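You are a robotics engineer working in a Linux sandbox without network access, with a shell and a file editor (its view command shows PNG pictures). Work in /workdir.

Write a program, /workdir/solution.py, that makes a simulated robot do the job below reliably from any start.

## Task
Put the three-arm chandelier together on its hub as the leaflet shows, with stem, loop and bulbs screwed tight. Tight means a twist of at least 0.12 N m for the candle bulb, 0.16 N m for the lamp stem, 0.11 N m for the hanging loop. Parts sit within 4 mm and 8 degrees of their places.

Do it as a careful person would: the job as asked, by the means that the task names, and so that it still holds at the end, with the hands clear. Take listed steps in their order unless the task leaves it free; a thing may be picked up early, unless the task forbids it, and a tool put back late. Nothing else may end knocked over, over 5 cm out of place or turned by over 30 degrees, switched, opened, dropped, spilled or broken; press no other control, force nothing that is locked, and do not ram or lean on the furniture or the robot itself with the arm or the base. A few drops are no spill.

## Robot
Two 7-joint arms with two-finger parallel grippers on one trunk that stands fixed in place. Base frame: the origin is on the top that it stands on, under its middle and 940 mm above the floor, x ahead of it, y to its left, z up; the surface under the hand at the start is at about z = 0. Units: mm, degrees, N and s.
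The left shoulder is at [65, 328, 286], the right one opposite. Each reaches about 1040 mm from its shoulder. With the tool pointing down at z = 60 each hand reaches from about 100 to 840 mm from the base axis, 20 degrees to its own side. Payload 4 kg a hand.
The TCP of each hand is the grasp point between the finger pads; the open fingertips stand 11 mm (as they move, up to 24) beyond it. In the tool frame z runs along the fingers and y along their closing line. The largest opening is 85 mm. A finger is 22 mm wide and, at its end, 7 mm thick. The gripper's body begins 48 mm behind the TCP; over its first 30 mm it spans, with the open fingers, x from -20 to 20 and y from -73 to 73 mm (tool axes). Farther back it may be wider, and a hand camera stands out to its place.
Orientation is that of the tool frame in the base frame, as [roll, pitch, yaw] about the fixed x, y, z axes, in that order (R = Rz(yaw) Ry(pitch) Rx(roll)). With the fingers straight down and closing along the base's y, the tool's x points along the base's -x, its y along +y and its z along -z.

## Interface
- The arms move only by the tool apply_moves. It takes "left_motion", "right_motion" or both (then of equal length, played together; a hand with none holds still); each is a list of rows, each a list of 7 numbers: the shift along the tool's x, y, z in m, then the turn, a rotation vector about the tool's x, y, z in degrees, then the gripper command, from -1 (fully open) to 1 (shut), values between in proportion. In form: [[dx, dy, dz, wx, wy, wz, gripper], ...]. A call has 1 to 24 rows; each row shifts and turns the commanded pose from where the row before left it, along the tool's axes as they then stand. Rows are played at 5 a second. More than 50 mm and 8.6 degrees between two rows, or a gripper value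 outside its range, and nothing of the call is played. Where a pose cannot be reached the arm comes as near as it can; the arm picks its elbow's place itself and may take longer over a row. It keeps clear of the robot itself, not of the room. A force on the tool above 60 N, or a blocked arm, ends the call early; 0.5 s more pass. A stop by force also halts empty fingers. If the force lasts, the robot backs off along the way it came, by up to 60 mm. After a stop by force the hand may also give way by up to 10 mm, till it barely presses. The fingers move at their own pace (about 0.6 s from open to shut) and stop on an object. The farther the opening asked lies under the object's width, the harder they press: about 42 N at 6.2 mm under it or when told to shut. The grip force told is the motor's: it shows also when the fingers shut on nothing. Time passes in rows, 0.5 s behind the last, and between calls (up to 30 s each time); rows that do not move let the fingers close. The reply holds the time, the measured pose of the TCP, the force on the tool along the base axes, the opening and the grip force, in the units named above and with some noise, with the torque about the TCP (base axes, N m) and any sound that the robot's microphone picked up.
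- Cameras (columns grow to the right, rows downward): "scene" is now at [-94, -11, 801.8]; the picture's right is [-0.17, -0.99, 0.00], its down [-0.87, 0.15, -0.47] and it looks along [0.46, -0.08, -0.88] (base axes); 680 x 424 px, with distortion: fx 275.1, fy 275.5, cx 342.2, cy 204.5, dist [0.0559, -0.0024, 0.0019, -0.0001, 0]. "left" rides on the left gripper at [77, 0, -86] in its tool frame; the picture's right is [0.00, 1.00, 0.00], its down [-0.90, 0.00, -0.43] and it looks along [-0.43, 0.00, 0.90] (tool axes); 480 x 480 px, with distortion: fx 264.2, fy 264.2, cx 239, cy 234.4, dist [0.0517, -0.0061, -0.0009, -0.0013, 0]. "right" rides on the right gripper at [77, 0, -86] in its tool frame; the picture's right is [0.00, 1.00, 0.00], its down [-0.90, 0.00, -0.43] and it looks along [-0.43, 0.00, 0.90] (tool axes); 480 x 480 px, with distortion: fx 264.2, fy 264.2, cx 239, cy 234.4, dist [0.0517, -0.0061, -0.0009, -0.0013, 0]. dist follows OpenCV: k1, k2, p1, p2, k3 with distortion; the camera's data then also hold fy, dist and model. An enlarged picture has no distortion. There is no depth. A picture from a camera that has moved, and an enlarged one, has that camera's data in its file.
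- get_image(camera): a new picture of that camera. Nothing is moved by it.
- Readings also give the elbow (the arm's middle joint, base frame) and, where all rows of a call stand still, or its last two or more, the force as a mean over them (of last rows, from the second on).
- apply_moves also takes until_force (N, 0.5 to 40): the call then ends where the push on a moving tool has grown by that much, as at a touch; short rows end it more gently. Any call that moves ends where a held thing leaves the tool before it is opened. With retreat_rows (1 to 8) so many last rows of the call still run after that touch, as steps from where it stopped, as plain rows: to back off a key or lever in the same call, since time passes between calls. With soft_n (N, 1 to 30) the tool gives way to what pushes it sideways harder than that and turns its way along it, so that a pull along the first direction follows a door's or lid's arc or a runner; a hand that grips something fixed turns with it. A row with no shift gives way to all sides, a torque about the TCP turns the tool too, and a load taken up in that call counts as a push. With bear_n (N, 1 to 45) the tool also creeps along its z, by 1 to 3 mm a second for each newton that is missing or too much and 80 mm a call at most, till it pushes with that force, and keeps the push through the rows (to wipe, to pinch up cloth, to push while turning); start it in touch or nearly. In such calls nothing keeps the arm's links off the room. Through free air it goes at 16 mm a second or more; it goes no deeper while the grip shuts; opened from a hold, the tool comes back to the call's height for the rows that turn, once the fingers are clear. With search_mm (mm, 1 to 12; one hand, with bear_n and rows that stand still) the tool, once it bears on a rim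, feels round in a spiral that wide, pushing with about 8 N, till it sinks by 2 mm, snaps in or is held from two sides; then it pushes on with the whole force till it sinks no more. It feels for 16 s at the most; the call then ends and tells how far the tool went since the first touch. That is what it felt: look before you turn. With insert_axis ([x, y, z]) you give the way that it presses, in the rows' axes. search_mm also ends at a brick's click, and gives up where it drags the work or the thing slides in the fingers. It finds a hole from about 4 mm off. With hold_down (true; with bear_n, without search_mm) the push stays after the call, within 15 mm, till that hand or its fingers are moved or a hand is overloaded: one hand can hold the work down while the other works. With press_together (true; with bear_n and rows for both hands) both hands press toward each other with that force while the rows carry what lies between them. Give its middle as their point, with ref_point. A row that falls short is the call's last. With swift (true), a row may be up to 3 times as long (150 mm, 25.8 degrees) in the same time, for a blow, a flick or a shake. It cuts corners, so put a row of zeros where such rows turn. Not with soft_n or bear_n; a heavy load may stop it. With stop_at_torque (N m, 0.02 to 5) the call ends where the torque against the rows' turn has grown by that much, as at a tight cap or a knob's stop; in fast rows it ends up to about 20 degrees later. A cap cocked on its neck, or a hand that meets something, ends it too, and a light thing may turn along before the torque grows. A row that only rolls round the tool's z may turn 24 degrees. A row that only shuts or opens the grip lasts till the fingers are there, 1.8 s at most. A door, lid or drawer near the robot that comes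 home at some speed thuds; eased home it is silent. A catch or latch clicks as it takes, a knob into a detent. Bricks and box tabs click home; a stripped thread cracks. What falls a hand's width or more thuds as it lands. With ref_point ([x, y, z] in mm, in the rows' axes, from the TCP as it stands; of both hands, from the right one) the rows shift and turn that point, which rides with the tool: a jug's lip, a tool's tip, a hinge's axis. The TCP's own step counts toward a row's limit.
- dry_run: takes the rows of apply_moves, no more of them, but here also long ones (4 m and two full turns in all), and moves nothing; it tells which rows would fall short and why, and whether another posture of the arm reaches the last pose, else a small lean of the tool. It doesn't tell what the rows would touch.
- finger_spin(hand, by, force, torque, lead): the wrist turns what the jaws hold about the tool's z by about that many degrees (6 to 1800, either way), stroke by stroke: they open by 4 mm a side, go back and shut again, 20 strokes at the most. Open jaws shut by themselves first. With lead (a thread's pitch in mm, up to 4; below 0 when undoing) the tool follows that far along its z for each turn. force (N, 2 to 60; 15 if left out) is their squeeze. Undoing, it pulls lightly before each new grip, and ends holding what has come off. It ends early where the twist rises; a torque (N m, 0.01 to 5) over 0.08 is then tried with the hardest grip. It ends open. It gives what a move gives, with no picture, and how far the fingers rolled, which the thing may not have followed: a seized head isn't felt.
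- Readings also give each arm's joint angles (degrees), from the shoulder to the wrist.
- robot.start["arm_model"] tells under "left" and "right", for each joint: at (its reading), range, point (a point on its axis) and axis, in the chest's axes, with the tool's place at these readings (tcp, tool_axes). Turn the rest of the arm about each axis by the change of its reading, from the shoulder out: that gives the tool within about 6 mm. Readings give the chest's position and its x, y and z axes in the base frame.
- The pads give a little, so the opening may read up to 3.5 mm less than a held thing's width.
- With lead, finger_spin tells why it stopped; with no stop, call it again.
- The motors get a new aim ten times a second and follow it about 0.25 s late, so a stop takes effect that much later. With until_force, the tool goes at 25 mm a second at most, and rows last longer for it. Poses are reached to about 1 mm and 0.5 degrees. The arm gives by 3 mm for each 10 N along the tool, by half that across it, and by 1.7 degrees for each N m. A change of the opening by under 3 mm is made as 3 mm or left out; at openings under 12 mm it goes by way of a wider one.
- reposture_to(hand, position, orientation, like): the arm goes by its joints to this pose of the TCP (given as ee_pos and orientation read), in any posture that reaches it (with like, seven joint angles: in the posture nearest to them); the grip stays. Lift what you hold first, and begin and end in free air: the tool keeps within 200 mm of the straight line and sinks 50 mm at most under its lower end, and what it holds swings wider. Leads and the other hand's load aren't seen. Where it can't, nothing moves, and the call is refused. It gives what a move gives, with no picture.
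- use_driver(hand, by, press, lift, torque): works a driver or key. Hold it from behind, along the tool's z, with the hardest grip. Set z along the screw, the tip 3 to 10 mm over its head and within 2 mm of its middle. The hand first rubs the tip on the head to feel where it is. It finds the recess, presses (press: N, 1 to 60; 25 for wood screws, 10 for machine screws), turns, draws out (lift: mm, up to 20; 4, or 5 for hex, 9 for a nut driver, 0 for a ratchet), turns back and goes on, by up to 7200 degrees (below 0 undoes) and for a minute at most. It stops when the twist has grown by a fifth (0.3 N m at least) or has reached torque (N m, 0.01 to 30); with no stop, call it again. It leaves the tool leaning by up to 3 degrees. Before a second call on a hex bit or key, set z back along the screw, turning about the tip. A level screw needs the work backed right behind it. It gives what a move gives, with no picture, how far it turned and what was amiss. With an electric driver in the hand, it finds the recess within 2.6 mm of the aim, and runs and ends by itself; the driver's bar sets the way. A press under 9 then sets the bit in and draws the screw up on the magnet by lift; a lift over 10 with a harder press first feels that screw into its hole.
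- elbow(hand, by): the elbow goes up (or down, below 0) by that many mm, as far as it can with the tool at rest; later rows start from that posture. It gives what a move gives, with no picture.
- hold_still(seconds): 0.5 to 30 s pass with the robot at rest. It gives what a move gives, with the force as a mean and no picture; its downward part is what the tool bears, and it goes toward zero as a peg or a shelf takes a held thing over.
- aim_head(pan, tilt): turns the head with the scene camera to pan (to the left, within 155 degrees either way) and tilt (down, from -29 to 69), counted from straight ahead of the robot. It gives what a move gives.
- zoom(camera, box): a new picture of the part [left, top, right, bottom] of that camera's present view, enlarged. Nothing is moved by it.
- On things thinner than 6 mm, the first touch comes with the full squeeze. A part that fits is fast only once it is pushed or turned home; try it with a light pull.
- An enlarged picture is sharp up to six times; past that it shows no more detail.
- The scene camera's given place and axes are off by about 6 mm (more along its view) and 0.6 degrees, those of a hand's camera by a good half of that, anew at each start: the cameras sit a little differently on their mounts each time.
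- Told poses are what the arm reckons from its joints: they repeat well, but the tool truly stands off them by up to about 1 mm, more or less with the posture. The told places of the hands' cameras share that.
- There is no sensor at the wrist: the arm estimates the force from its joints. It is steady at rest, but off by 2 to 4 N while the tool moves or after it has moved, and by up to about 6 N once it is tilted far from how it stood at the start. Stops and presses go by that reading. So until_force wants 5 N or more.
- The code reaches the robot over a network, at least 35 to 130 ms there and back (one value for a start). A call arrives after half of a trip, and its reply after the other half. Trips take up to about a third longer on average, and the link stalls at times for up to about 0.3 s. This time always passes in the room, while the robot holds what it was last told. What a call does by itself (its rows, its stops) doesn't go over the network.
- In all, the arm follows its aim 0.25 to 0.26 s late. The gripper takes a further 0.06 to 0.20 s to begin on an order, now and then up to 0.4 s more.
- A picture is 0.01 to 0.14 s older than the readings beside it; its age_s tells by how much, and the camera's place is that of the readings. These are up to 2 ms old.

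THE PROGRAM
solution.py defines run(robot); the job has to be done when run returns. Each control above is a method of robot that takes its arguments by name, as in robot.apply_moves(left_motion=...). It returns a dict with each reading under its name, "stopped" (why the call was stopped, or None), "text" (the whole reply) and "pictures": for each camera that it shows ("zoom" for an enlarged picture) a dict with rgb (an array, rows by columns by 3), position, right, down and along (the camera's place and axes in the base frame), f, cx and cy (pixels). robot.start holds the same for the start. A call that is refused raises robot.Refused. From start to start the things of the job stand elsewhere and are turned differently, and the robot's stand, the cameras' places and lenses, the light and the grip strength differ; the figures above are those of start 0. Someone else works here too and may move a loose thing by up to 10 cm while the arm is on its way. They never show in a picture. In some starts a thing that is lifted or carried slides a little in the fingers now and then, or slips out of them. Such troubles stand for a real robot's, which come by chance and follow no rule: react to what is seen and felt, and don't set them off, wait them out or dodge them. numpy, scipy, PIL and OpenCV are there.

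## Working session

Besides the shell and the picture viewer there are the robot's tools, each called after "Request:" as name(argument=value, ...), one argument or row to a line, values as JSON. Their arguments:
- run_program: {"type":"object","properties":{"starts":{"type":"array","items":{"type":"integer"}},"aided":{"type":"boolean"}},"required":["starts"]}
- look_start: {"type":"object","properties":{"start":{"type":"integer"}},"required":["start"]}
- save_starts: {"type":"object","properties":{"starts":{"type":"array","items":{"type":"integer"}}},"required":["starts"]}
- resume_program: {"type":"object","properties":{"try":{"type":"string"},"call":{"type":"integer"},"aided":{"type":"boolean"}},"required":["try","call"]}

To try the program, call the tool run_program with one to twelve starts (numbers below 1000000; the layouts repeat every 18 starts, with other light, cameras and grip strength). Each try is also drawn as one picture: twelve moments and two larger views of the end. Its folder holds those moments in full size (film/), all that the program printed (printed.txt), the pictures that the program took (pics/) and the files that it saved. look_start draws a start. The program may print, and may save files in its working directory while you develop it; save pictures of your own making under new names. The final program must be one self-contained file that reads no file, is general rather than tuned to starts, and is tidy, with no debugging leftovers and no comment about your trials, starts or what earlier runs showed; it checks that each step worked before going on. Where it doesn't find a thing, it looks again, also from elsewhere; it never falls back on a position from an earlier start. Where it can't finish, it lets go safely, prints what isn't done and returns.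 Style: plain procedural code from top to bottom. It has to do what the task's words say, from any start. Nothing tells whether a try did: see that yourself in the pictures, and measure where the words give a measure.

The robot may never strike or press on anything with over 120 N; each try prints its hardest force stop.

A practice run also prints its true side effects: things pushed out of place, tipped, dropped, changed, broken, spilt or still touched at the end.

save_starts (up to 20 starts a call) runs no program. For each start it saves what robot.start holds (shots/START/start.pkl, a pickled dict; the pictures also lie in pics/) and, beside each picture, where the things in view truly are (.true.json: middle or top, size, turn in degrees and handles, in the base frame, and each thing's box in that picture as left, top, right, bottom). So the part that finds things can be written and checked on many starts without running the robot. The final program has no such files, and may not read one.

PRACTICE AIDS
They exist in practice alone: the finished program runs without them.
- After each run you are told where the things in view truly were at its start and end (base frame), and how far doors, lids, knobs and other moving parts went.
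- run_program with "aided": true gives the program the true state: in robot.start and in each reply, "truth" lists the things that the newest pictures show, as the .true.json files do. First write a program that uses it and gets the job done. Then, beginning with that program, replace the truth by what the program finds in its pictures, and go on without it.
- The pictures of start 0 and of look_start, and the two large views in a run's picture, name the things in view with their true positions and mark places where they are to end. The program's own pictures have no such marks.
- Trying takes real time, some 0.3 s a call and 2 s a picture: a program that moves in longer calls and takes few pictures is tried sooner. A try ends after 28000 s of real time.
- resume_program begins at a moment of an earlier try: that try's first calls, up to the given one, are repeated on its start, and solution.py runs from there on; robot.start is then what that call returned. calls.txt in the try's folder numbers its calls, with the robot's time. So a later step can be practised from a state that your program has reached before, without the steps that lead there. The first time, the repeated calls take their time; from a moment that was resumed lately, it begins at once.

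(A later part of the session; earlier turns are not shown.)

```bash
cd /workdir && wc -l src/*.py && cat src/00_head.py src/30_robot.py
```

```text
   75 src/00_head.py
   51 src/10_shapes.py
  183 src/12_solid.py
   53 src/14_hand.py
  147 src/20_fit.py
  164 src/22_match.py
  170 src/30_robot.py
  191 src/40_grips.py
  100 src/50_moves.py
  149 src/55_survey.py
  216 src/60_pick.py
  153 src/70_mount.py
   53 src/90_run.py
 1705 total
"""Puts the three-arm chandelier together on its hub, in the order of the leaflet.

Parts are found and measured by fitting their known outlines to the edges in pictures from
several sides. Lying parts are passed from hand to hand to get them upright. Lengths are in mm,
angles in degrees, and poses are 4 x 4 matrices in the base frame unless they are named otherwise.
"""
import heapq
from collections import Counter
from functools import lru_cache
from itertools import accumulate, count, permutations, product

import cv2
import numpy as np
from scipy.spatial import ConvexHull
from scipy.spatial.transform import Rotation

# ---------------------------------------------------------------- poses

X, Y, Z = np.eye(3)


def unit(v):
    return v / np.maximum(np.linalg.norm(v, axis=-1, keepdims=True), 1e-9)


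def pose(rotation=np.eye(3), place=(0, 0, 0)):
    T = np.eye(4)
    T[:3, :3], T[:3, 3] = rotation, place
    return T


def shift(x, y, z):
    return pose(place=(x, y, z))


def turn(axis, angle):
    return pose(cv2.Rodrigues(np.radians(angle) * np.asarray(axis, float))[0])


def twist(v):
    """The pose made by a shift v[:3] and a rotation vector v[3:] in radians."""
    return pose(cv2.Rodrigues(np.array(v[3:], float))[0], v[:3])


def inverse(T):
    return pose(T[:3, :3].T, -T[:3, :3].T @ T[:3, 3])


def carry(T, points):
    return np.asarray(points, float) @ T[:3, :3].T + T[:3, 3]


def frame(z, x, place=(0, 0, 0)):
    """The pose with this z axis whose x axis comes nearest to x."""
    z = unit(np.asarray(z, float))
    y = unit(np.cross(z, x))
    return pose(np.stack([np.cross(y, z), y, z], 1), place)


def angle_between(a, b):
    return np.degrees(np.arccos(np.clip(unit(a) @ unit(b), -1, 1)))


def apart(A, B):
    """Distance and angle between two poses."""
    cosine = (np.trace(A[:3, :3].T @ B[:3, :3]) - 1) / 2
    return np.linalg.norm(A[:3, 3] - B[:3, 3]), np.degrees(np.arccos(np.clip(cosine, -1, 1)))


def between(A, B, share):
    """The pose a share of the way from A to a pose B that is near it."""
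    mixed = A * (1 - share) + B * share
    return frame(mixed[:3, 2], mixed[:3, 0], mixed[:3, 3])


# ---------------------------------------------------------------- talking to the robot

HANDS = ("left", "right")
OTHER = {"left": "right", "right": "left"}
OUTWARD = {"left": Y, "right": -Y}
link = {}
hands = {hand: {} for hand in HANDS}
cameras = {camera: {} for camera in (*HANDS, "scene")}
things = []


class Trouble(Exception):
    """A step did not go as planned."""


class Deadlock(Exception):
    """A step failed, and trying it again would do harm."""


def forget(thing):
    things[:] = [other for other in things if other is not thing]
    link["stale"] = True


def known(state, *kinds):
    """The things that are "loose", "held" or "fitted"; only those of these kinds, if any are given."""
    return [thing for thing in things if thing["state"] == state and (thing["kind"] in kinds or not kinds)]


def take_readings(reply):
    for hand, state in hands.items():
        if hand + "_ee_pos" in reply:
            axes = Rotation.from_euler("xyz", reply[hand + "_orientation"], degrees=True).as_matrix()
            state.update(tool=pose(axes, reply[hand + "_ee_pos"]), width=float(reply[hand + "_gripper_width"]),
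                         joints=np.array(reply[hand + "_joint angles"]), elbow=np.array(reply[hand + "_elbow"]),
                         force=np.array(reply[hand + "_force"]), torque=np.array(reply[hand + "_torque"]))
    for state in hands.values():
        part = state.get("load")
        if part and state["width"] < 1.5:
            state.update(load=None, aim=state["tool"])
            forget(part)
            raise Trouble(f"the {part['kind']} slipped out of the fingers")
        if part:
            part["pose"] = state["tool"] @ inverse(part["grip"])


def call(control, **arguments):
    robot = link["robot"]
    try:
        reply = getattr(robot, control)(**arguments)
    except robot.Refused as refusal:
        raise Trouble(f"{control} was refused: {refusal}") from refusal
    take_readings(reply)
    return reply


def camera_pose(picture):
    return frame(picture["along"], picture["right"], picture["position"])


def connect(robot):
    link.clear()
    link.update(robot=robot, surveys=0)
    things.clear()
    for state in hands.values():
        state.clear()
    take_readings(robot.start)
    chest = pose(np.array(robot.start["chest axes"]).T, robot.start["chest position"])
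    for hand, state in hands.items():
        model = robot.start["arm_model"][hand]
        _, shoulder, _, elbow, _, wrist, _, tcp = carry(chest, [*model["point"], model["tcp"]])
        state.update(aim=state["tool"], shoulder=shoulder, opening=85.0, load=None,
                     lengths=np.linalg.norm(np.diff([shoulder, elbow, wrist, tcp], axis=0), axis=1))
    for camera, state in cameras.items():
        picture = robot.start["pictures"][camera]
        state.update(mount=inverse(carrier(camera)) @ camera_pose(picture), correction=np.eye(4), f=picture["f"],
                     centre=np.array([picture["cx"], picture["cy"]]), size=np.array(picture["rgb"].shape[1::-1]))


def carrier(camera):
    return hands[camera]["tool"] if camera in hands else np.eye(4)


def wrist_at(hand, tool):
    return tool[..., :3, 3] - tool[..., :3, 2] * hands[hand]["lengths"][2]


def limb(hand):
    """Points along the middle of an arm, from its foot to the hand."""
    state = hands[hand]
    return along([state["shoulder"] - 180 * Z, state["shoulder"], state["elbow"], wrist_at(hand, state["tool"]),
                  carry(state["tool"], -240 * Z)], 40)[0]


def rows_along(path, opening):
    """The rows of apply_moves that lead from the first pose of a path through the others, and the poses they give.

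    The robot takes rows to a tenth of a millimetre, so each row makes up for the rounding of those before it.
    """
    rows, poses = [], path[:1]
    for goal in path[1:]:
        step = inverse(poses[-1]) @ goal
        move, spin = step[:3, 3].round(1), Rotation.from_matrix(step[:3, :3]).as_rotvec(degrees=True).round(1)
        rows.append([*(move / 1000).tolist(), *spin.tolist(), float(np.clip(1 - opening / 42.5, -1, 1))])
        poses.append(poses[-1] @ twist(np.r_[move, np.radians(spin)]))
    return rows, poses


def roll_between(A, B):
    """How far a tool still has to roll about its z after it has tilted from A's z to B's."""
    rest = (turn(unit(np.cross(A[:3, 2], B[:3, 2])), angle_between(A[:3, 2], B[:3, 2])) @ A)[:3, :3].T @ B[:3, :3]
    return np.degrees(np.arctan2(rest[1, 0], rest[0, 0]))


def sweep(A, B, extra_roll=0, stride=45.0, swing=8.0):
    """Poses on the straight way from A to B; the tool may roll a whole turn more on it."""
    axis = unit(np.cross(A[:3, 2], B[:3, 2]))
    tilt, roll = angle_between(A[:3, 2], B[:3, 2]), roll_between(A, B) + extra_roll
    n = int(max(apart(A, B)[0] / stride, np.hypot(tilt, roll) / swing)) + 1
    return [pose((turn(axis, tilt * s) @ A @ turn(Z, roll * s))[:3, :3], A[:3, 3] * (1 - s) + B[:3, 3] * s)
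            for s in np.arange(1, n + 1) / n]


def play(hand, path, **options):
    """Moves a hand through the poses of a path; gives the reason if it was stopped.

    Rows count from the commanded pose ("aim"), which is followed here and drawn toward the readings.
    """
    state = hands[hand]
    while path:
        n = len(path) if len(path) <= 24 else min(24, len(path) - 4)
        rows, poses = rows_along([state["aim"], *path[:n]], state["opening"])
        reply = call("apply_moves", **{hand + "_motion": rows}, **options)
        stopped = reply["stopped"]
        ends = [between(A, B, k / 10) for A, B in zip(poses, poses[1:]) for k in range(11)] if stopped else poses[-1:]
        state["aim"] = min(ends, key=lambda T: np.hypot(*apart(T, state["tool"])))
        if "out of reach" in reply["text"] or max(apart(state["aim"], state["tool"])) > 8:
            state["aim"] = state["tool"]
        elif apart(poses[0], state["tool"])[0] > 40 and not options:
            state["aim"] = between(state["aim"], state["tool"], 0.3)
        if stopped:
            return stopped
        path = path[n:]
    return None


def glide(hand, goal, stride=25.0, **options):
    return play(hand, sweep(hands[hand]["aim"], goal, stride=stride) + [goal], **options)


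def set_fingers(hand, opening):
    hands[hand]["opening"] = opening
    play(hand, [hands[hand]["aim"]])


def snap(camera, target, size):
    """A view from a camera, enlarged to about this size round a point."""
    state = cameras[camera]
    lens = dict(state, eye=carrier(camera) @ state["mount"] @ state["correction"])
    depth = max(carry(inverse(lens["eye"]), target)[2], 30)
    half = state["size"] / 2 * np.clip(state["f"] * size / depth / state["size"][1], 1 / 6, 1)
    spot = np.clip(project(lens, np.asarray(target, float)), half, state["size"] - half)
    box = [int(round(a)) for a in (*(spot - half), *(spot + half))]
    picture = call("zoom", camera=camera, box=box)["pictures"]["zoom"]
    return dict(camera=camera, rgb=picture["rgb"], field=edge_field(picture["rgb"], 1.0), f=picture["f"],
                eye=camera_pose(picture) @ state["correction"], centre=np.array([picture["cx"], picture["cy"]]),
                hands=[(hand["tool"], hand["width"]) for hand in hands.values()],
                limbs=np.concatenate([limb(hand) for hand in HANDS]))
```

```bash
cd /workdir && cat src/50_moves.py src/55_survey.py
```

```text
# ---------------------------------------------------------------- getting about

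REST_POSTURE = [15, 12, 15, 85, 0, 85, 20]
WATCH_POSTURE = [5, 14, 28, 112, -42, 85, -35]


def hub_foot():
    return link["hub"]["pose"][:3, 3] * (1, 1, 0)


def raised(hand, tool):
    """The pose lifted to where the hand and its load pass over the lamp, and drawn in to stay in reach."""
    height = max([290.0] + [carry(part["pose"], skin(part["kind"]))[:, 2].max() + 95 for part in known("fitted")])
    tool = shift(0, 0, max(height - tool[2, 3], 0)) @ tool
    out = wrist_at(hand, tool) - hands[hand]["shoulder"]
    excess = np.hypot(*out[:2]) - np.sqrt(max(690 ** 2 - out[2] ** 2, 0))
    return shift(*-unit(out[:2]) * max(excess, 0), 0) @ tool


def in_reach(hand, legs):
    """Whether the arm can follow these legs, each a pose and the extra roll on the way to it."""
    path = [hands[hand]["aim"]]
    for goal, roll in legs:
        path += sweep(path[-1], goal, roll, 300, 50)
    rows = rows_along(path[:25], hands[hand]["opening"])[0]
    return "every row is in reach" in call("dry_run", **{hand + "_motion": rows})["text"]


def route(hand, goal, *later):
    """A path over the lamp to the goal, from which the later poses are in reach; None if there is none."""
    state = hands[hand]
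    here = state["aim"]
    up, over = raised(hand, here), raised(hand, goal)
    wrist = state["joints"][6] * OUTWARD[hand][1] + roll_between(up, over)
    for roll in sorted((0, 360, -360), key=lambda roll: abs(wrist + roll)):
        legs = [(up, 0), (over, roll), (goal, 0)]
        if abs(wrist + roll) < 290 and in_reach(hand, legs + [(T, 0) for T in later]):
            return (sweep(here, up) + sweep(up, over, roll, swing=8.4) + [over] + sweep(over, goal, stride=35) + [goal])
    return None


def travel(hand, path):
    stopped = play(hand, path)
    if stopped or apart(hands[hand]["tool"], path[-1])[0] > 6:
        raise Trouble(f"the {hand} arm did not arrive: {stopped or 'it fell short'}")


def go_to(hand, goal, *later):
    """Takes a hand to the goal if that and the later poses are in reach; tells whether they are."""
    path = route(hand, goal, *later)
    if path:
        travel(hand, path)
    return bool(path)


def reposture(hand, goal, posture):
    call("reposture_to", hand=hand, position=goal[:3, 3].tolist(), like=posture,
         orientation=Rotation.from_matrix(goal[:3, :3]).as_euler("xyz", degrees=True).tolist())
    hands[hand]["aim"] = goal


def park(hand, goal, posture):
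    """Takes a hand to a pose in free air and the arm to a good posture there."""
    state = hands[hand]
    if max(apart(state["aim"], goal)) < 12:
        return
    if not go_to(hand, goal):
        glide(hand, shift(0, 0, 50) @ raised(hand, state["aim"]), 45)
        reposture(hand, shift(0, 0, 50) @ raised(hand, goal), posture)
        glide(hand, goal, 45)
    if abs(state["joints"] - posture).max() > 25:
        reposture(hand, goal, posture)


def rest(hand):
    """Parks a hand well out of the way."""
    park(hand, frame(-Z, X, 380 * X + 520 * OUTWARD[hand] + 400 * Z), REST_POSTURE)


def watch(hand):
    """Parks a hand on its own side, from where its camera looks at the lamp."""
    out = OUTWARD[hand]
    park(hand, frame(-Z - out, out, hub_foot() + 290 * out + 290 * Z), WATCH_POSTURE)


def inner_first():
    """The hands, beginning with the one that is farther over toward the other's side."""
    return sorted(HANDS, key=lambda hand: hands[hand]["tool"][:3, 3] @ OUTWARD[hand])


def both_watch():
    for hand in inner_first():
        watch(hand)


def clear_hands():
    for hand in inner_first():
        rest(hand)


# ---------------------------------------------------------------- looking the work over

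def grid(centre, xs, ys):
    return [centre + x * X + y * Y for x in xs for y in ys]


def view_from(hand, tool, target, *sizes):
    """The hand's views of a target from this pose; none if the pose is out of reach."""
    return [snap(hand, target, size) for size in sizes] if go_to(hand, tool) else []


def correct_camera(camera, views, seen, doubt, slack):
    """Finds how a camera sits on its mount from its views of known things."""
    poses, scores, corrections = fit_all(views, seen, doubt, loose={camera: slack})
    cameras[camera]["correction"] = cameras[camera]["correction"] @ corrections[camera]
    for view in views:
        view["eye"] = view["eye"] @ corrections[camera]
    return poses[0], scores[0]


def circle_hub(hand, T):
    """Measures the hub and corrects the hand's camera by looking from all sides; None if no hub is there."""
    out, views, score = OUTWARD[hand], [], 0
    cameras[hand]["correction"] = np.eye(4)
    for z, x, distance in ((-Z, X, 240), (-Z, X, 90), (-Z, -out, 90), (-Z, -X, 90), (-Z, -X - out, 240),
                           (-Z - 0.6 * out, -X, 110), (0.5 * X - Z, -out, 110)):
        views += view_from(hand, frame(z, x, T[:3, 3]) @ shift(0, 0, -distance), T[:3, 3] + 5 * Z, 120)
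        if len(views) == 1:
            T = max(guesses(views[0], T[:3, 3], ["hub"], span=20), key=lambda idea: idea[0])[2]
            for doubt in (4, 2):
                T, score = fit(views, "hub", T, doubt, slack=(10, 10, 5, 0.5, 0.5, 15))
        elif views:
            for doubt in (4 if len(views) < 4 else 2, 0.5):
                T, score = correct_camera(hand, views, [("hub", T, (10, 10, 10, 1, 1, 5))], doubt, (4, 4, 4, 0.5, 0.5, 0.5))
        if score < ABSENT:
            break
    rest(hand)
    return T if score > LIKELY and len(views) > 4 else None


def find_hub():
    """Looks for the hub with the head, first where it gazes and then round about, and measures it with both hands."""
    eye = cameras["scene"]["mount"]
    for centre in grid(eye[:3, 3] - eye[:3, 2] * eye[2, 3] / eye[2, 2], (0, 200), (0, 300, -300)):
        view = snap("scene", centre, 450)
        ideas = [idea for spot in grid(centre, (-140, 0, 140), (-210, -70, 70, 210))
                 for idea in guesses(view, spot, ["hub"])]
        T = max(ideas, key=lambda idea: idea[0])[2]
        for hand in HANDS:
            T = None if T is None else circle_hub(hand, T)
        if T is not None:
            return T
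    raise Trouble("the hub is not to be seen")


def take_stock(views, kinds, spots):
    """Keeps those loose things of these kinds that are plainly where they were, and searches for the rest."""
    for thing in known("loose", *kinds):
        thing["pose"], score = fit_resting(views, thing["kind"], thing["pose"], 3, bodies(thing))
        if score < SURE:
            forget(thing)
    wanted = (Counter(kinds) - Counter(thing["kind"] for thing in things)).elements()
    things.extend([dict(kind=kind, pose=T, state="loose") for kind, T in search(views, wanted, spots, bodies())])


def survey():
    """Looks over the whole table with all three cameras, each time from other places than the time before."""
    spread = (1, 1.25, 0.75)[link["surveys"] % 3]
    centre, close, wide = hub_foot() + PLANE_Z * Z, [], []
    clear_hands()
    for hand in HANDS:
        out = OUTWARD[hand]
        for x, y in spread * np.array([(0, 340), (-180, 340), (-180, 150), (0, 150), (160, 150), (160, 340)]):
            spot = centre + x * X + y * out
            close += view_from(hand, frame(-Z, X, spot + 370 * Z - 0.25 * x * X), spot, 400)
        for y in (130, 340):
            tool = frame(0.45 * X - Z, X, centre + 100 * X + y * out + 370 * Z)
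            wide += view_from(hand, tool, tool[:3, 3], 2000)
        rest(hand)
    head = [snap("scene", spot, 290 * spread) for spot in grid(centre, (-140 * spread, 140 * spread),
                                                               (-300 * spread, 0, 300 * spread))]
    take_stock(close + wide, list(STANDS), grid(centre, (0,), (-260, 0, 260)))
    stands = [(kind, T) for kind, T in bodies() if kind in (*STANDS, "hub")]
    link["area"] = ConvexHull(np.concatenate([carry(T, skin(kind))[:, :2] for kind, T in stands])).equations
    if link["surveys"] == 0:
        correct_camera("scene", head, [(*stand, (0.3,) * 3 + (0.05,) * 3) for stand in stands], 8, (8, 8, 8, 0.8, 0.8, 0.8))
    take_stock(close + wide + head, [*BYSTANDERS, "beaker"], grid(centre, (-140, 100, 340), range(-600, 601, 240)))
    reach = 360 if link["surveys"] else 240
    take_stock(close + head, PARTS, grid(centre, range(-reach, reach + 1, 120), range(-reach - 180, reach + 181, 120)))
    link.update(surveys=link["surveys"] + 1, fresh=True, stale=False)


def get_bearings():
    """Finds the hub, its jig and the parts."""
    things.clear()
    link["surveys"] = 0
    clear_hands()
    link["hub"] = dict(kind="hub", pose=find_hub(), state="fitted")
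    things.append(link["hub"])
    survey()
    if not known("loose", "jig"):
        raise Trouble("the hub's jig is not to be seen")
    link["hub"]["parent"] = known("loose", "jig")[0]
    link["hub"]["parent"]["state"] = "fitted"


def family(thing):
    """A thing of the lamp and all that rides on it."""
    return [thing] + [rider for other in known("fitted") if other.get("parent") is thing for rider in family(other)]


def relocate(thing, T):
    change = T @ inverse(thing["pose"])
    for member in family(thing):
        moved = change @ member["pose"]
        member["pose"] = frame(moved[:3, 2], moved[:3, 0], moved[:3, 3])


def all_views(target, size):
    return [snap(camera, target, size) for camera in cameras]


def other_cameras(hand):
    """The slack of the other cameras against the one by which this hand is guided."""
    return {OTHER[hand]: (2, 2, 2, 0.1, 0.1, 0.1), "scene": (3, 3, 3, 0.1, 0.1, 0.1)}


def as_one(thing, slack):
    return [(member["kind"], member["pose"], slack if member is thing else None) for member in family(thing)]


def follow_lamp(hand, parent):
    """Finds the loose jig again, and on it the parent, which has some play. Both hands are watching."""
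    jig = link["hub"]["parent"]
    views = all_views(hub_foot() + 30 * Z, 330)
    T, score = fit_resting(views, "jig", jig["pose"], 4, bodies(jig))
    if score < LIKELY:
        found = search(views, ["jig"], [hub_foot()], [])
        if not found:
            raise Trouble("the lamp is not where it was")
        T = min((found[0][1] @ turn(Z, a) for a in range(0, 360, 90)), key=lambda T: apart(T, jig["pose"])[1])
    relocate(jig, T)
    views = all_views(middle(parent["kind"], parent["pose"]), 170)
    poses, scores, _ = fit_all(views, as_one(parent, (4, 4, 2, 1, 1, 3)), 4, bodies(*family(parent)), other_cameras(hand))
    if max(scores) < ABSENT:
        raise Trouble(f"the {parent['kind']} is not where it was")
    relocate(parent, poses[0])
```

```bash
cd /workdir && cat src/70_mount.py src/90_run.py
```

```text
# ---------------------------------------------------------------- fitting parts to the lamp
# A joint: the kind of the parent, the seat on it, and the heights over the seat at which the part
# clears the parent and at which it comes to rest, on the seat or on the start of its thread.
# A thread: its pitch, the twist that counts as tight, the turn of a stroke and the opening between strokes.

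JOINTS = {"arm": ("hub", (SLOT_RADIUS, 0, 0.8), 19.2, 0.3), "cover": ("hub", (0, 0, 8.6), 31.4, 0),
          "stem": ("hub", (0, 0, 23.6), 16.4, 4.4), "loop": ("stem", (0, 0, 100.5), 11.5, 3.8),
          "cup": ("arm", (SOCKET_X, 0, 9.2), 51.8, 0), "sleeve": ("arm", (SOCKET_X, 0, 13.1), 47.9, 0),
          "bulb": ("arm", (SOCKET_X, 0, 47.2), 13.8, 7.2)}
THREADS = {"stem": (1.5, 0.16, 150, 42), "loop": (1.25, 0.11, 180, 52), "bulb": (2.5, 0.12, 150, 45)}
THREAD_TURN = 1080


def next_joint(kind):
    """The parent for the next part of this kind, and the seat in the parent's frame."""
    parent_kind, place, _, _ = JOINTS[kind]
    n = len(known("fitted", kind))
    if kind == "arm":
        return link["hub"], turn(Z, 120 * n) @ shift(*place)
    return known("fitted", parent_kind)[n], shift(*place)


def bring_over(hand, parent, seat):
    """Carries a hand's load to over its seat; gives the seat turned to where the hand has the most room."""
    part = hands[hand]["load"]
    kind, grip = part["kind"], part["grip"]
    _, _, stroke, opening = THREADS.get(kind, (0, 0, 0, part["width"] + 10))
    points = cloud(around(bodies(part), carry(parent["pose"], seat[:3, 3]), 260))
    easy = X - 1.2 * OUTWARD[hand]
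    options = []
    for yaw in (0,) if kind == "arm" else range(0, 360, 10):
        tools = [parent["pose"] @ seat @ turn(Z, yaw - a) @ grip for a in range(0, stroke + 1, 30)]
        room = min(hand_gap(tool, opening, points, HOVER) for tool in tools)
        strain = max(angle_between(tool[:3, 0], easy) for tool in tools) / 60 + tools[0][:3, 2] @ OUTWARD[hand] * 3
        options.append((min(crowding(room, 20), 8 - room) + strain, yaw, tools))
    for _, yaw, tools in sorted(options, key=lambda option: option[0])[:12]:
        if go_to(hand, shift(0, 0, JOINTS[kind][2] + 25) @ tools[0], *tools):
            return seat @ turn(Z, yaw)
    raise Trouble(f"the {hand} arm cannot bring the {kind} to its seat")


def insert(hand, parent, seat):
    """Lowers a hand's load onto its seat in stages, looking after each where it has got to."""
    part = hands[hand]["load"]
    kind, planned = part["kind"], part["grip"]
    _, _, clear, touch = JOINTS[kind]
    nudges = [(0, 0), (0, 0), (0.7, 0), (-0.7, 0), (0, 0.7), (0, -0.7)]
    forces = [6, 9, 14]
    for _ in range(20):
        views = all_views(part["pose"][:3, 3] + 5 * Z, 130)
        T, base = measure(hand, views, part, parent)
        check_grip(hand, T, planned)
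        x, y, rise = carry(inverse(base @ seat), T[:3, 3])
        off, nudge, options = np.hypot(x, y), (0, 0), {}
        if off < 2.5 and rise < touch + 1.5:
            relocate(parent, base)
            return
        if not (forces and nudges):
            break
        if off < 2.5 and rise < clear - 3:
            heights, options = np.arange(touch - 1, rise, 3)[::-1], dict(until_force=forces.pop(0))
        elif off < 1.2 and clear + 4 < rise < clear + 10:
            heights, options, nudge = np.arange(clear + 3, clear - 6, -2), dict(until_force=6), nudges.pop(0)
        else:
            heights = [clear + 14, clear + 10, clear + 7]
        goals = [base @ seat @ shift(*nudge, height) @ part["grip"] for height in heights]
        play(hand, sweep(hands[hand]["aim"], goals[0], stride=8) + goals[1:] + goals[-1:], **options)
    raise Trouble(f"the {kind} does not go onto its seat")


def screw(hand, part):
    """Turns a part that rests on its thread, stroke by stroke; tells whether it got tight. The fingers end open.

    The jig would turn along with a tight part, so the last stretch is done in small steps. The torque reading is
    rough: a twist counts if it shows against the idle readings, is gone when the fingers open, and comes again.
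    """
    state, kind, axis = hands[hand], part["kind"], part["pose"]
    pitch, needed, stroke, opening = THREADS[kind]
    hold = inverse(axis) @ state["aim"]
    upright = turn(Z, np.degrees(np.arctan2(hold[1, 0], hold[0, 0]))) @ grips(kind)[0][0]
    turned, at, idle, proofs = 0.0, 0.0, [state["torque"][2]], []

    def path(by):
        return [axis @ turn(Z, -at - a) @ shift(0, 0, -pitch * min(turned + max(a, 0), THREAD_TURN) / 360) @ hold
                for a in [*np.linspace(0, by, int(abs(by) / 8.1) + 2)[1:], by]]

    while turned < 1.5 * THREAD_TURN:
        step = min(stroke - at, 3 if proofs else max(THREAD_TURN - 45 - turned, 6))
        if play(hand, path(step), **(dict(stop_at_torque=0.3) if step > 6 else {})):
            step = np.clip(step + roll_between(path(step)[-1], state["aim"]), 0.2, step)
        turned, at, held = turned + step, at + step, state["torque"][2]
        proofs = [angle for angle in proofs if angle > turned - 16]
        if held - np.median(idle) > needed + 0.02 or at > stroke - 3:
            let_go(hand, opening)
            idle.append(state["torque"][2])
            if held - max(np.median(idle), idle[-1]) > needed + 0.02:
                proofs.append(turned)
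            if len(proofs) >= (2 if turned > THREAD_TURN - 60 else 4):
                return True
            if at > stroke - 3:
                if hold is not upright:
                    hold = upright
                    glide(hand, path(0)[-1], 5)
                play(hand, path(-stroke))
                at -= stroke
            take_hold(hand, part, hold, part["width"])
    let_go(hand, opening)
    return False


def sits_right(hand, part, parent, seat):
    """Whether a part that the hand has let go of is on its seat, as seen from close by and from both sides."""
    centre = middle(part["kind"], part["pose"])
    views = [snap(hand, centre, 150)]
    watch(hand)
    try:
        part["pose"], base = measure(hand, views + all_views(centre, 170), part, parent)
    except Trouble:
        forget(part)
        return False
    relocate(parent, base)
    error = inverse(base @ seat) @ part["pose"]
    return np.linalg.norm(error[:3, 3]) < 3.2 and angle_between(error[:3, 2], Z) < 7


def mount(hand):
    """Fits a hand's load to the lamp."""
    part = hands[hand]["load"]
    kind, tight = part["kind"], False
    parent, seat = next_joint(kind)
    both_watch()
    follow_lamp(hand, parent)
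    seat = bring_over(hand, parent, seat)
    above = hands[hand]["aim"]
    try:
        insert(hand, parent, seat)
        if kind in THREADS:
            tight = screw(hand, part)
        else:
            let_go(hand, part["width"] + 10)
    finally:
        if hands[hand]["load"]:
            glide(hand, shift(0, 0, above[2, 3] - hands[hand]["aim"][2, 3]) @ hands[hand]["aim"], 5, until_force=12)
        else:
            glide(hand, hands[hand]["aim"] @ shift(0, 0, -70), 15)
    seated = sits_right(hand, part, parent, seat)
    if kind in THREADS and tight != seated:
        raise Deadlock(f"the {kind} {'has jammed off its seat' if tight else 'does not get tight'}")
    if not seated:
        raise Trouble(f"the {kind} does not sit right")
    part.update(state="fitted", parent=parent)


# ---------------------------------------------------------------- the job

def holder():
    return next((hand for hand in HANDS if hands[hand]["load"]), None)


def add_part(kind):
    """Takes the next part of this kind from wherever it now is to its place in the lamp."""
    if not holder():
        if link["stale"] or not known("loose", kind):
            survey()
        if not known("loose", kind):
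            raise Trouble(f"no loose {kind} is to be seen")
        pick(known("loose", kind))
    part = hands[holder()]["load"]
    upright = ready(kind, part["grip"], part["width"])
    part["setbacks"] += 1
    if part["setbacks"] > 3 or not (upright or takers(kind, part["grip"], part["width"])):
        put_down(holder())
        raise Trouble(f"the {kind} has to be gripped anew")
    if not upright:
        hand_over(holder())
    mount(holder())


def persist(attempts, step, *arguments):
    """Tries a step until it works; tells whether it did."""
    for _ in range(attempts):
        try:
            step(*arguments)
            return True
        except Trouble as trouble:
            print(f"Setback: {trouble}.")
        except Deadlock as deadlock:
            print(f"Cannot go on: {deadlock}.")
            break
    return False


def finish():
    if holder():
        put_down(holder())
    clear_hands()


def run(robot):
    connect(robot)
    to_do = list(PARTS)
    if persist(3, get_bearings):
        while to_do and persist(14, add_part, to_do[0]):
            to_do.pop(0)
    persist(3, finish)
    print(f"Not done, these parts are not fitted: {', '.join(to_do)}." if to_do else "The chandelier is assembled.")
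```

```bash
cd /workdir && cat src/60_pick.py
```

```text
# ---------------------------------------------------------------- picking up and passing on

def look_closely(part, views):
    """Fits a loose part and its neighbours anew; those that are no longer there are forgotten."""
    centre = middle(part["kind"], part["pose"])
    for thing in known("loose", *PARTS, *STANDS):
        kind, T = thing["kind"], thing["pose"]
        if around([(kind, T)], centre, 150):
            others = around(bodies(thing), middle(kind, T), 130)
            slack = (5,) * 6 if thing is part else (1.5,) * 6 if kind in PARTS else (1.5, 1.5, 0.1, 0.02, 0.02, 0.3)
            fitted, score = fit(views, kind, T, 3, others, slack)
            shown = max(visible(view, carry(T, skin(kind)[::9]), others).mean() for view in views)
            if score > ABSENT:
                thing["pose"] = fitted
            elif thing is part or kind in PARTS and shown > 0.8 and not link["fresh"]:
                forget(thing)
                raise Trouble(f"the {kind} is no longer where it was")


def put_on_floor(part, view):
    """Takes out what is left of the error in depth, where a part rests on the table or a board."""
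    height = above_floor(part["kind"], part["pose"], bodies(part))
    sight = middle(part["kind"], part["pose"]) - view["eye"][:3, 3]
    if abs(height) < 2.5:
        part["pose"] = pose(place=-0.7 * height * sight / sight[2]) @ part["pose"]


def choose_pick(parts, usable, near=None):
    """The best plan for picking up one of the parts that an arm can follow; the other arm makes way for it."""
    refused = []
    for plan in pick_plans(parts, usable, near):
        hand, tool = plan["hand"], plan["pose"] @ plan["grip"]
        if not any(hand == other and max(apart(tool, T)) < 14 for other, T in refused):
            if min((point - hub_foot()) @ OUTWARD[hand] for point in (tool[:3, 3], wrist_at(hand, tool))) < 60:
                rest(OTHER[hand])
            if route(hand, tool @ shift(0, 0, -HOVER), tool):
                hands[hand]["opening"] = plan["opening"]
                return plan
            refused.append((hand, tool))
            if len(refused) > 30:
                break
    return None


def aim_at(parts):
    """Brings a hand over one of the parts, looking at it on the way; gives the plan for gripping it."""
    plan = choose_pick(parts, HANDS)
    if not plan:
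        raise Trouble(f"no hand can get at the {parts[0]['kind']}")
    hand, part, tool = plan["hand"], plan["part"], plan["pose"] @ plan["grip"]
    hover, centre = tool @ shift(0, 0, -HOVER), middle(part["kind"], part["pose"])
    aside = 130 * unit(tool[:3, 1] * (1, 1, 0))
    aside *= 1 if aside @ (hub_foot() + 200 * OUTWARD[hand] - hover[:3, 3]) > 0 else -1
    views = view_from(hand, raised(hand, pose(place=aside) @ hover), centre, 400, 170)
    if not go_to(hand, hover, tool):
        raise Trouble(f"the {hand} arm cannot reach the {part['kind']}")
    views.append(snap(hand, centre, 200))
    look_closely(part, views)
    put_on_floor(part, views[-1])
    plan = choose_pick([part], [hand], tool)
    if not plan:
        raise Trouble(f"the {part['kind']} has to be gripped in another way")
    return plan


def take_hold(hand, part, grip, width):
    """Shuts the fingers on a part, and opens them again if they do not feel it."""
    state = hands[hand]
    opening = state["opening"]
    set_fingers(hand, 0)
    if not max(width - 6, 2) < state["width"] < width + 3:
        set_fingers(hand, opening)
        raise Trouble(f"the fingers missed the {part['kind']}")
    for other in hands.values():
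        other["load"] = part if other is state else None
    part.update(state="held", grip=squared(part["kind"], grip), width=width, setbacks=0)


def let_go(hand, opening):
    hands[hand]["load"]["state"], hands[hand]["load"] = "loose", None
    set_fingers(hand, opening)


def reach_into(hand, tool, kind):
    """Feels the last bit of the way into a grip."""
    for _ in range(2):
        if not glide(hand, tool, 5, until_force=8) or apart(hands[hand]["tool"], tool)[0] < 3:
            return
        glide(hand, hands[hand]["aim"] @ shift(0, 0, -6))
    raise Trouble(f"something is in the way of the grip on the {kind}")


def pick(parts):
    """Picks up one of the parts."""
    plan = aim_at(parts)
    hand, part, tool = plan["hand"], plan["part"], plan["pose"] @ plan["grip"]
    kind, T = part["kind"], part["pose"]
    link["fresh"] = False
    glide(hand, tool @ shift(0, 0, -HOVER))
    try:
        glide(hand, tool @ shift(0, 0, -70))
        now, score = fit([snap(hand, middle(kind, T), 140)], kind, T, 1.5, bodies(part), (1,) * 6)
        if score < ABSENT or apart(now, T)[0] > 3:
            raise Trouble(f"the {kind} has moved")
        reach_into(hand, tool, kind)
        take_hold(hand, part, plan["grip"], plan["width"])
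        glide(hand, way_up(tool)[0], 5)
        travel(hand, way_up(tool)[:5])
    except Trouble:
        if not hands[hand]["load"]:
            forget(part)
        glide(hand, tool @ shift(0, 0, -HOVER))
        raise


def put_down(hand):
    """Lays a hand's load down as flat as the grip allows, where there is the most room."""
    part = hands[hand]["load"]
    kind, held = part["kind"], inverse(part["grip"])
    centre = middle(kind, held)
    shell = np.r_[carry(held, skin(kind)), hand_skin(part["width"], 500)] - centre
    leans = sorted(product(range(-45, 46, 5), range(-20, 21, 5)), key=np.linalg.norm)
    lean = min((frame(-Z, X) @ turn(Y, a) @ turn(X, b) for a, b in leans), key=lambda R: -carry(R, shell)[:, 2].min() // 1)
    points = cloud(bodies(part))[::5, :2]
    spots = grid(hub_foot(), range(-140, 141, 20), range(150, 351, 20))
    for spot, yaw in product(sorted(spots, key=lambda spot: -np.linalg.norm(points - spot[:2], axis=1).min())[:10],
                             (0, 45, -45, 90, -90, 135, -135, 180)):
        height = floor_under(spot[None], bodies(), 0)[0] - carry(lean, shell)[:, 2].min()
        tool = pose(place=spot + height * Z) @ turn(Z, yaw) @ lean @ pose(place=-centre)
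        if all(hand_gap(T, part["width"] + 12, cloud(bodies(part))) > 5 for T in [tool, *way_up(tool)]):
            rest(OTHER[hand])
            if go_to(hand, way_up(tool)[4], tool):
                glide(hand, way_up(tool)[2])
                for goal in (way_up(tool)[0], tool):
                    if glide(hand, goal, 4, until_force=7):
                        break
                let_go(hand, part["width"] + 12)
                forget(part)
                glide(hand, way_up(tool)[4])
                return
    raise Trouble(f"there is no room to put the {kind} down")


def measure(hand, views, part, parent=None):
    """The poses of a part that may have slid in the fingers, and of its parent, as they stand to this hand."""
    kind, grip, loose, found = part["kind"], part["grip"], other_cameras(hand), []
    others = around(bodies(part), part["pose"][:3, 3], 130)
    slides = sorted(product(range(-20, 21, 10), range(-20, 21, 10), (0, 20, -20)), key=np.linalg.norm)
    for x, z, angle in slides[:1] + slides:
        T = part["pose"] @ grip @ shift(x, 0, z) @ turn(Y, angle) @ inverse(grip)
        found.append(fit(views, kind, T, 5 if found else 2, others, (6,) * 6, loose))
        if found[-1][1] > 0.82:
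            break
    T, score = max(found, key=lambda pair: pair[1])
    if score < 0.6:
        raise Trouble(f"the {kind} is not to be seen where it should be")
    if not parent:
        return T, None
    others = around(bodies(part, *family(parent)), T[:3, 3], 130)
    return fit_all(views, [(kind, T, (3,) * 6), *as_one(parent, (2, 2, 2, 1, 1, 1))], 2, others, loose)[0][:2]


def check_grip(hand, T, planned):
    """Notes how a hand's load sits in the fingers, and objects if that is not as planned."""
    part = hands[hand]["load"]
    part.update(pose=T, grip=inverse(T) @ hands[hand]["tool"])
    distance, angle = apart(part["grip"], planned)
    if distance > 3.5 or angle > 7:
        raise Trouble(f"the {part['kind']} has slid in the fingers")


def meetings(giver, part):
    """Yields ways for the hands to meet at a part, leaning alike and clear of all things: both tools' poses,
    and the taker's grip and its width."""
    taker, points = OTHER[giver], cloud(bodies(part))
    given = squared(part["kind"], part["grip"])
    options = takers(part["kind"], given, part["width"])[:4]
    for height, x, swivel, (_, grip, width) in product((210, 270, 330, 390), (40, 120, -40), (0, 25, -25), options):
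        a, b = given[:3, 2], grip[:3, 2]
        T = (pose(place=hub_foot() + (x, 230, height)) @ turn(Z, swivel) @ frame(OUTWARD[taker], -Z)
             @ inverse(frame(a - b, a + b - 0.01 * grip[:3, 0], (given + grip)[:3, 3] / 2)))
        tools = {giver: T @ given, taker: T @ grip}
        if box_distance(carry(inverse(T), points), *bounds(part["kind"])).min() > 20 and all(
                hand_gap(tool, width + 12, points, 150) > 22
                and 270 < np.linalg.norm(wrist_at(hand, tool) - hands[hand]["shoulder"]) < 700
                for hand, tool in tools.items()):
            yield tools, grip, width


def hand_over(giver):
    """Passes a hand's load to the other hand, which takes it from above."""
    taker, part = OTHER[giver], hands[giver]["load"]
    kind, opening = part["kind"], part["width"] + 12
    part["grip"] = planned = squared(kind, part["grip"])
    watch(giver)
    for tools, grip, width in meetings(giver, part):
        hands[taker]["opening"] = width + 12
        if all(go_to(hand, tools[hand] @ shift(0, 0, -HOVER), tools[hand]) for hand in HANDS):
            break
    else:
        raise Trouble(f"the hands cannot meet at the {kind}")
    try:
        glide(giver, tools[giver])
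        for back in (90, 75):
            views = all_views(middle(kind, part["pose"]), 150)
            check_grip(giver, measure(giver, views, part)[0], planned)
            tool = measure(taker, views, part)[0] @ grip
            glide(taker, tool @ shift(0, 0, -back))
        reach_into(taker, tool, kind)
        take_hold(taker, part, grip, width)
        set_fingers(giver, opening)
    finally:
        for hand in sorted(HANDS, key=lambda hand: bool(hands[hand]["load"])):
            glide(hand, tools[hand] @ shift(0, 0, -HOVER))
```

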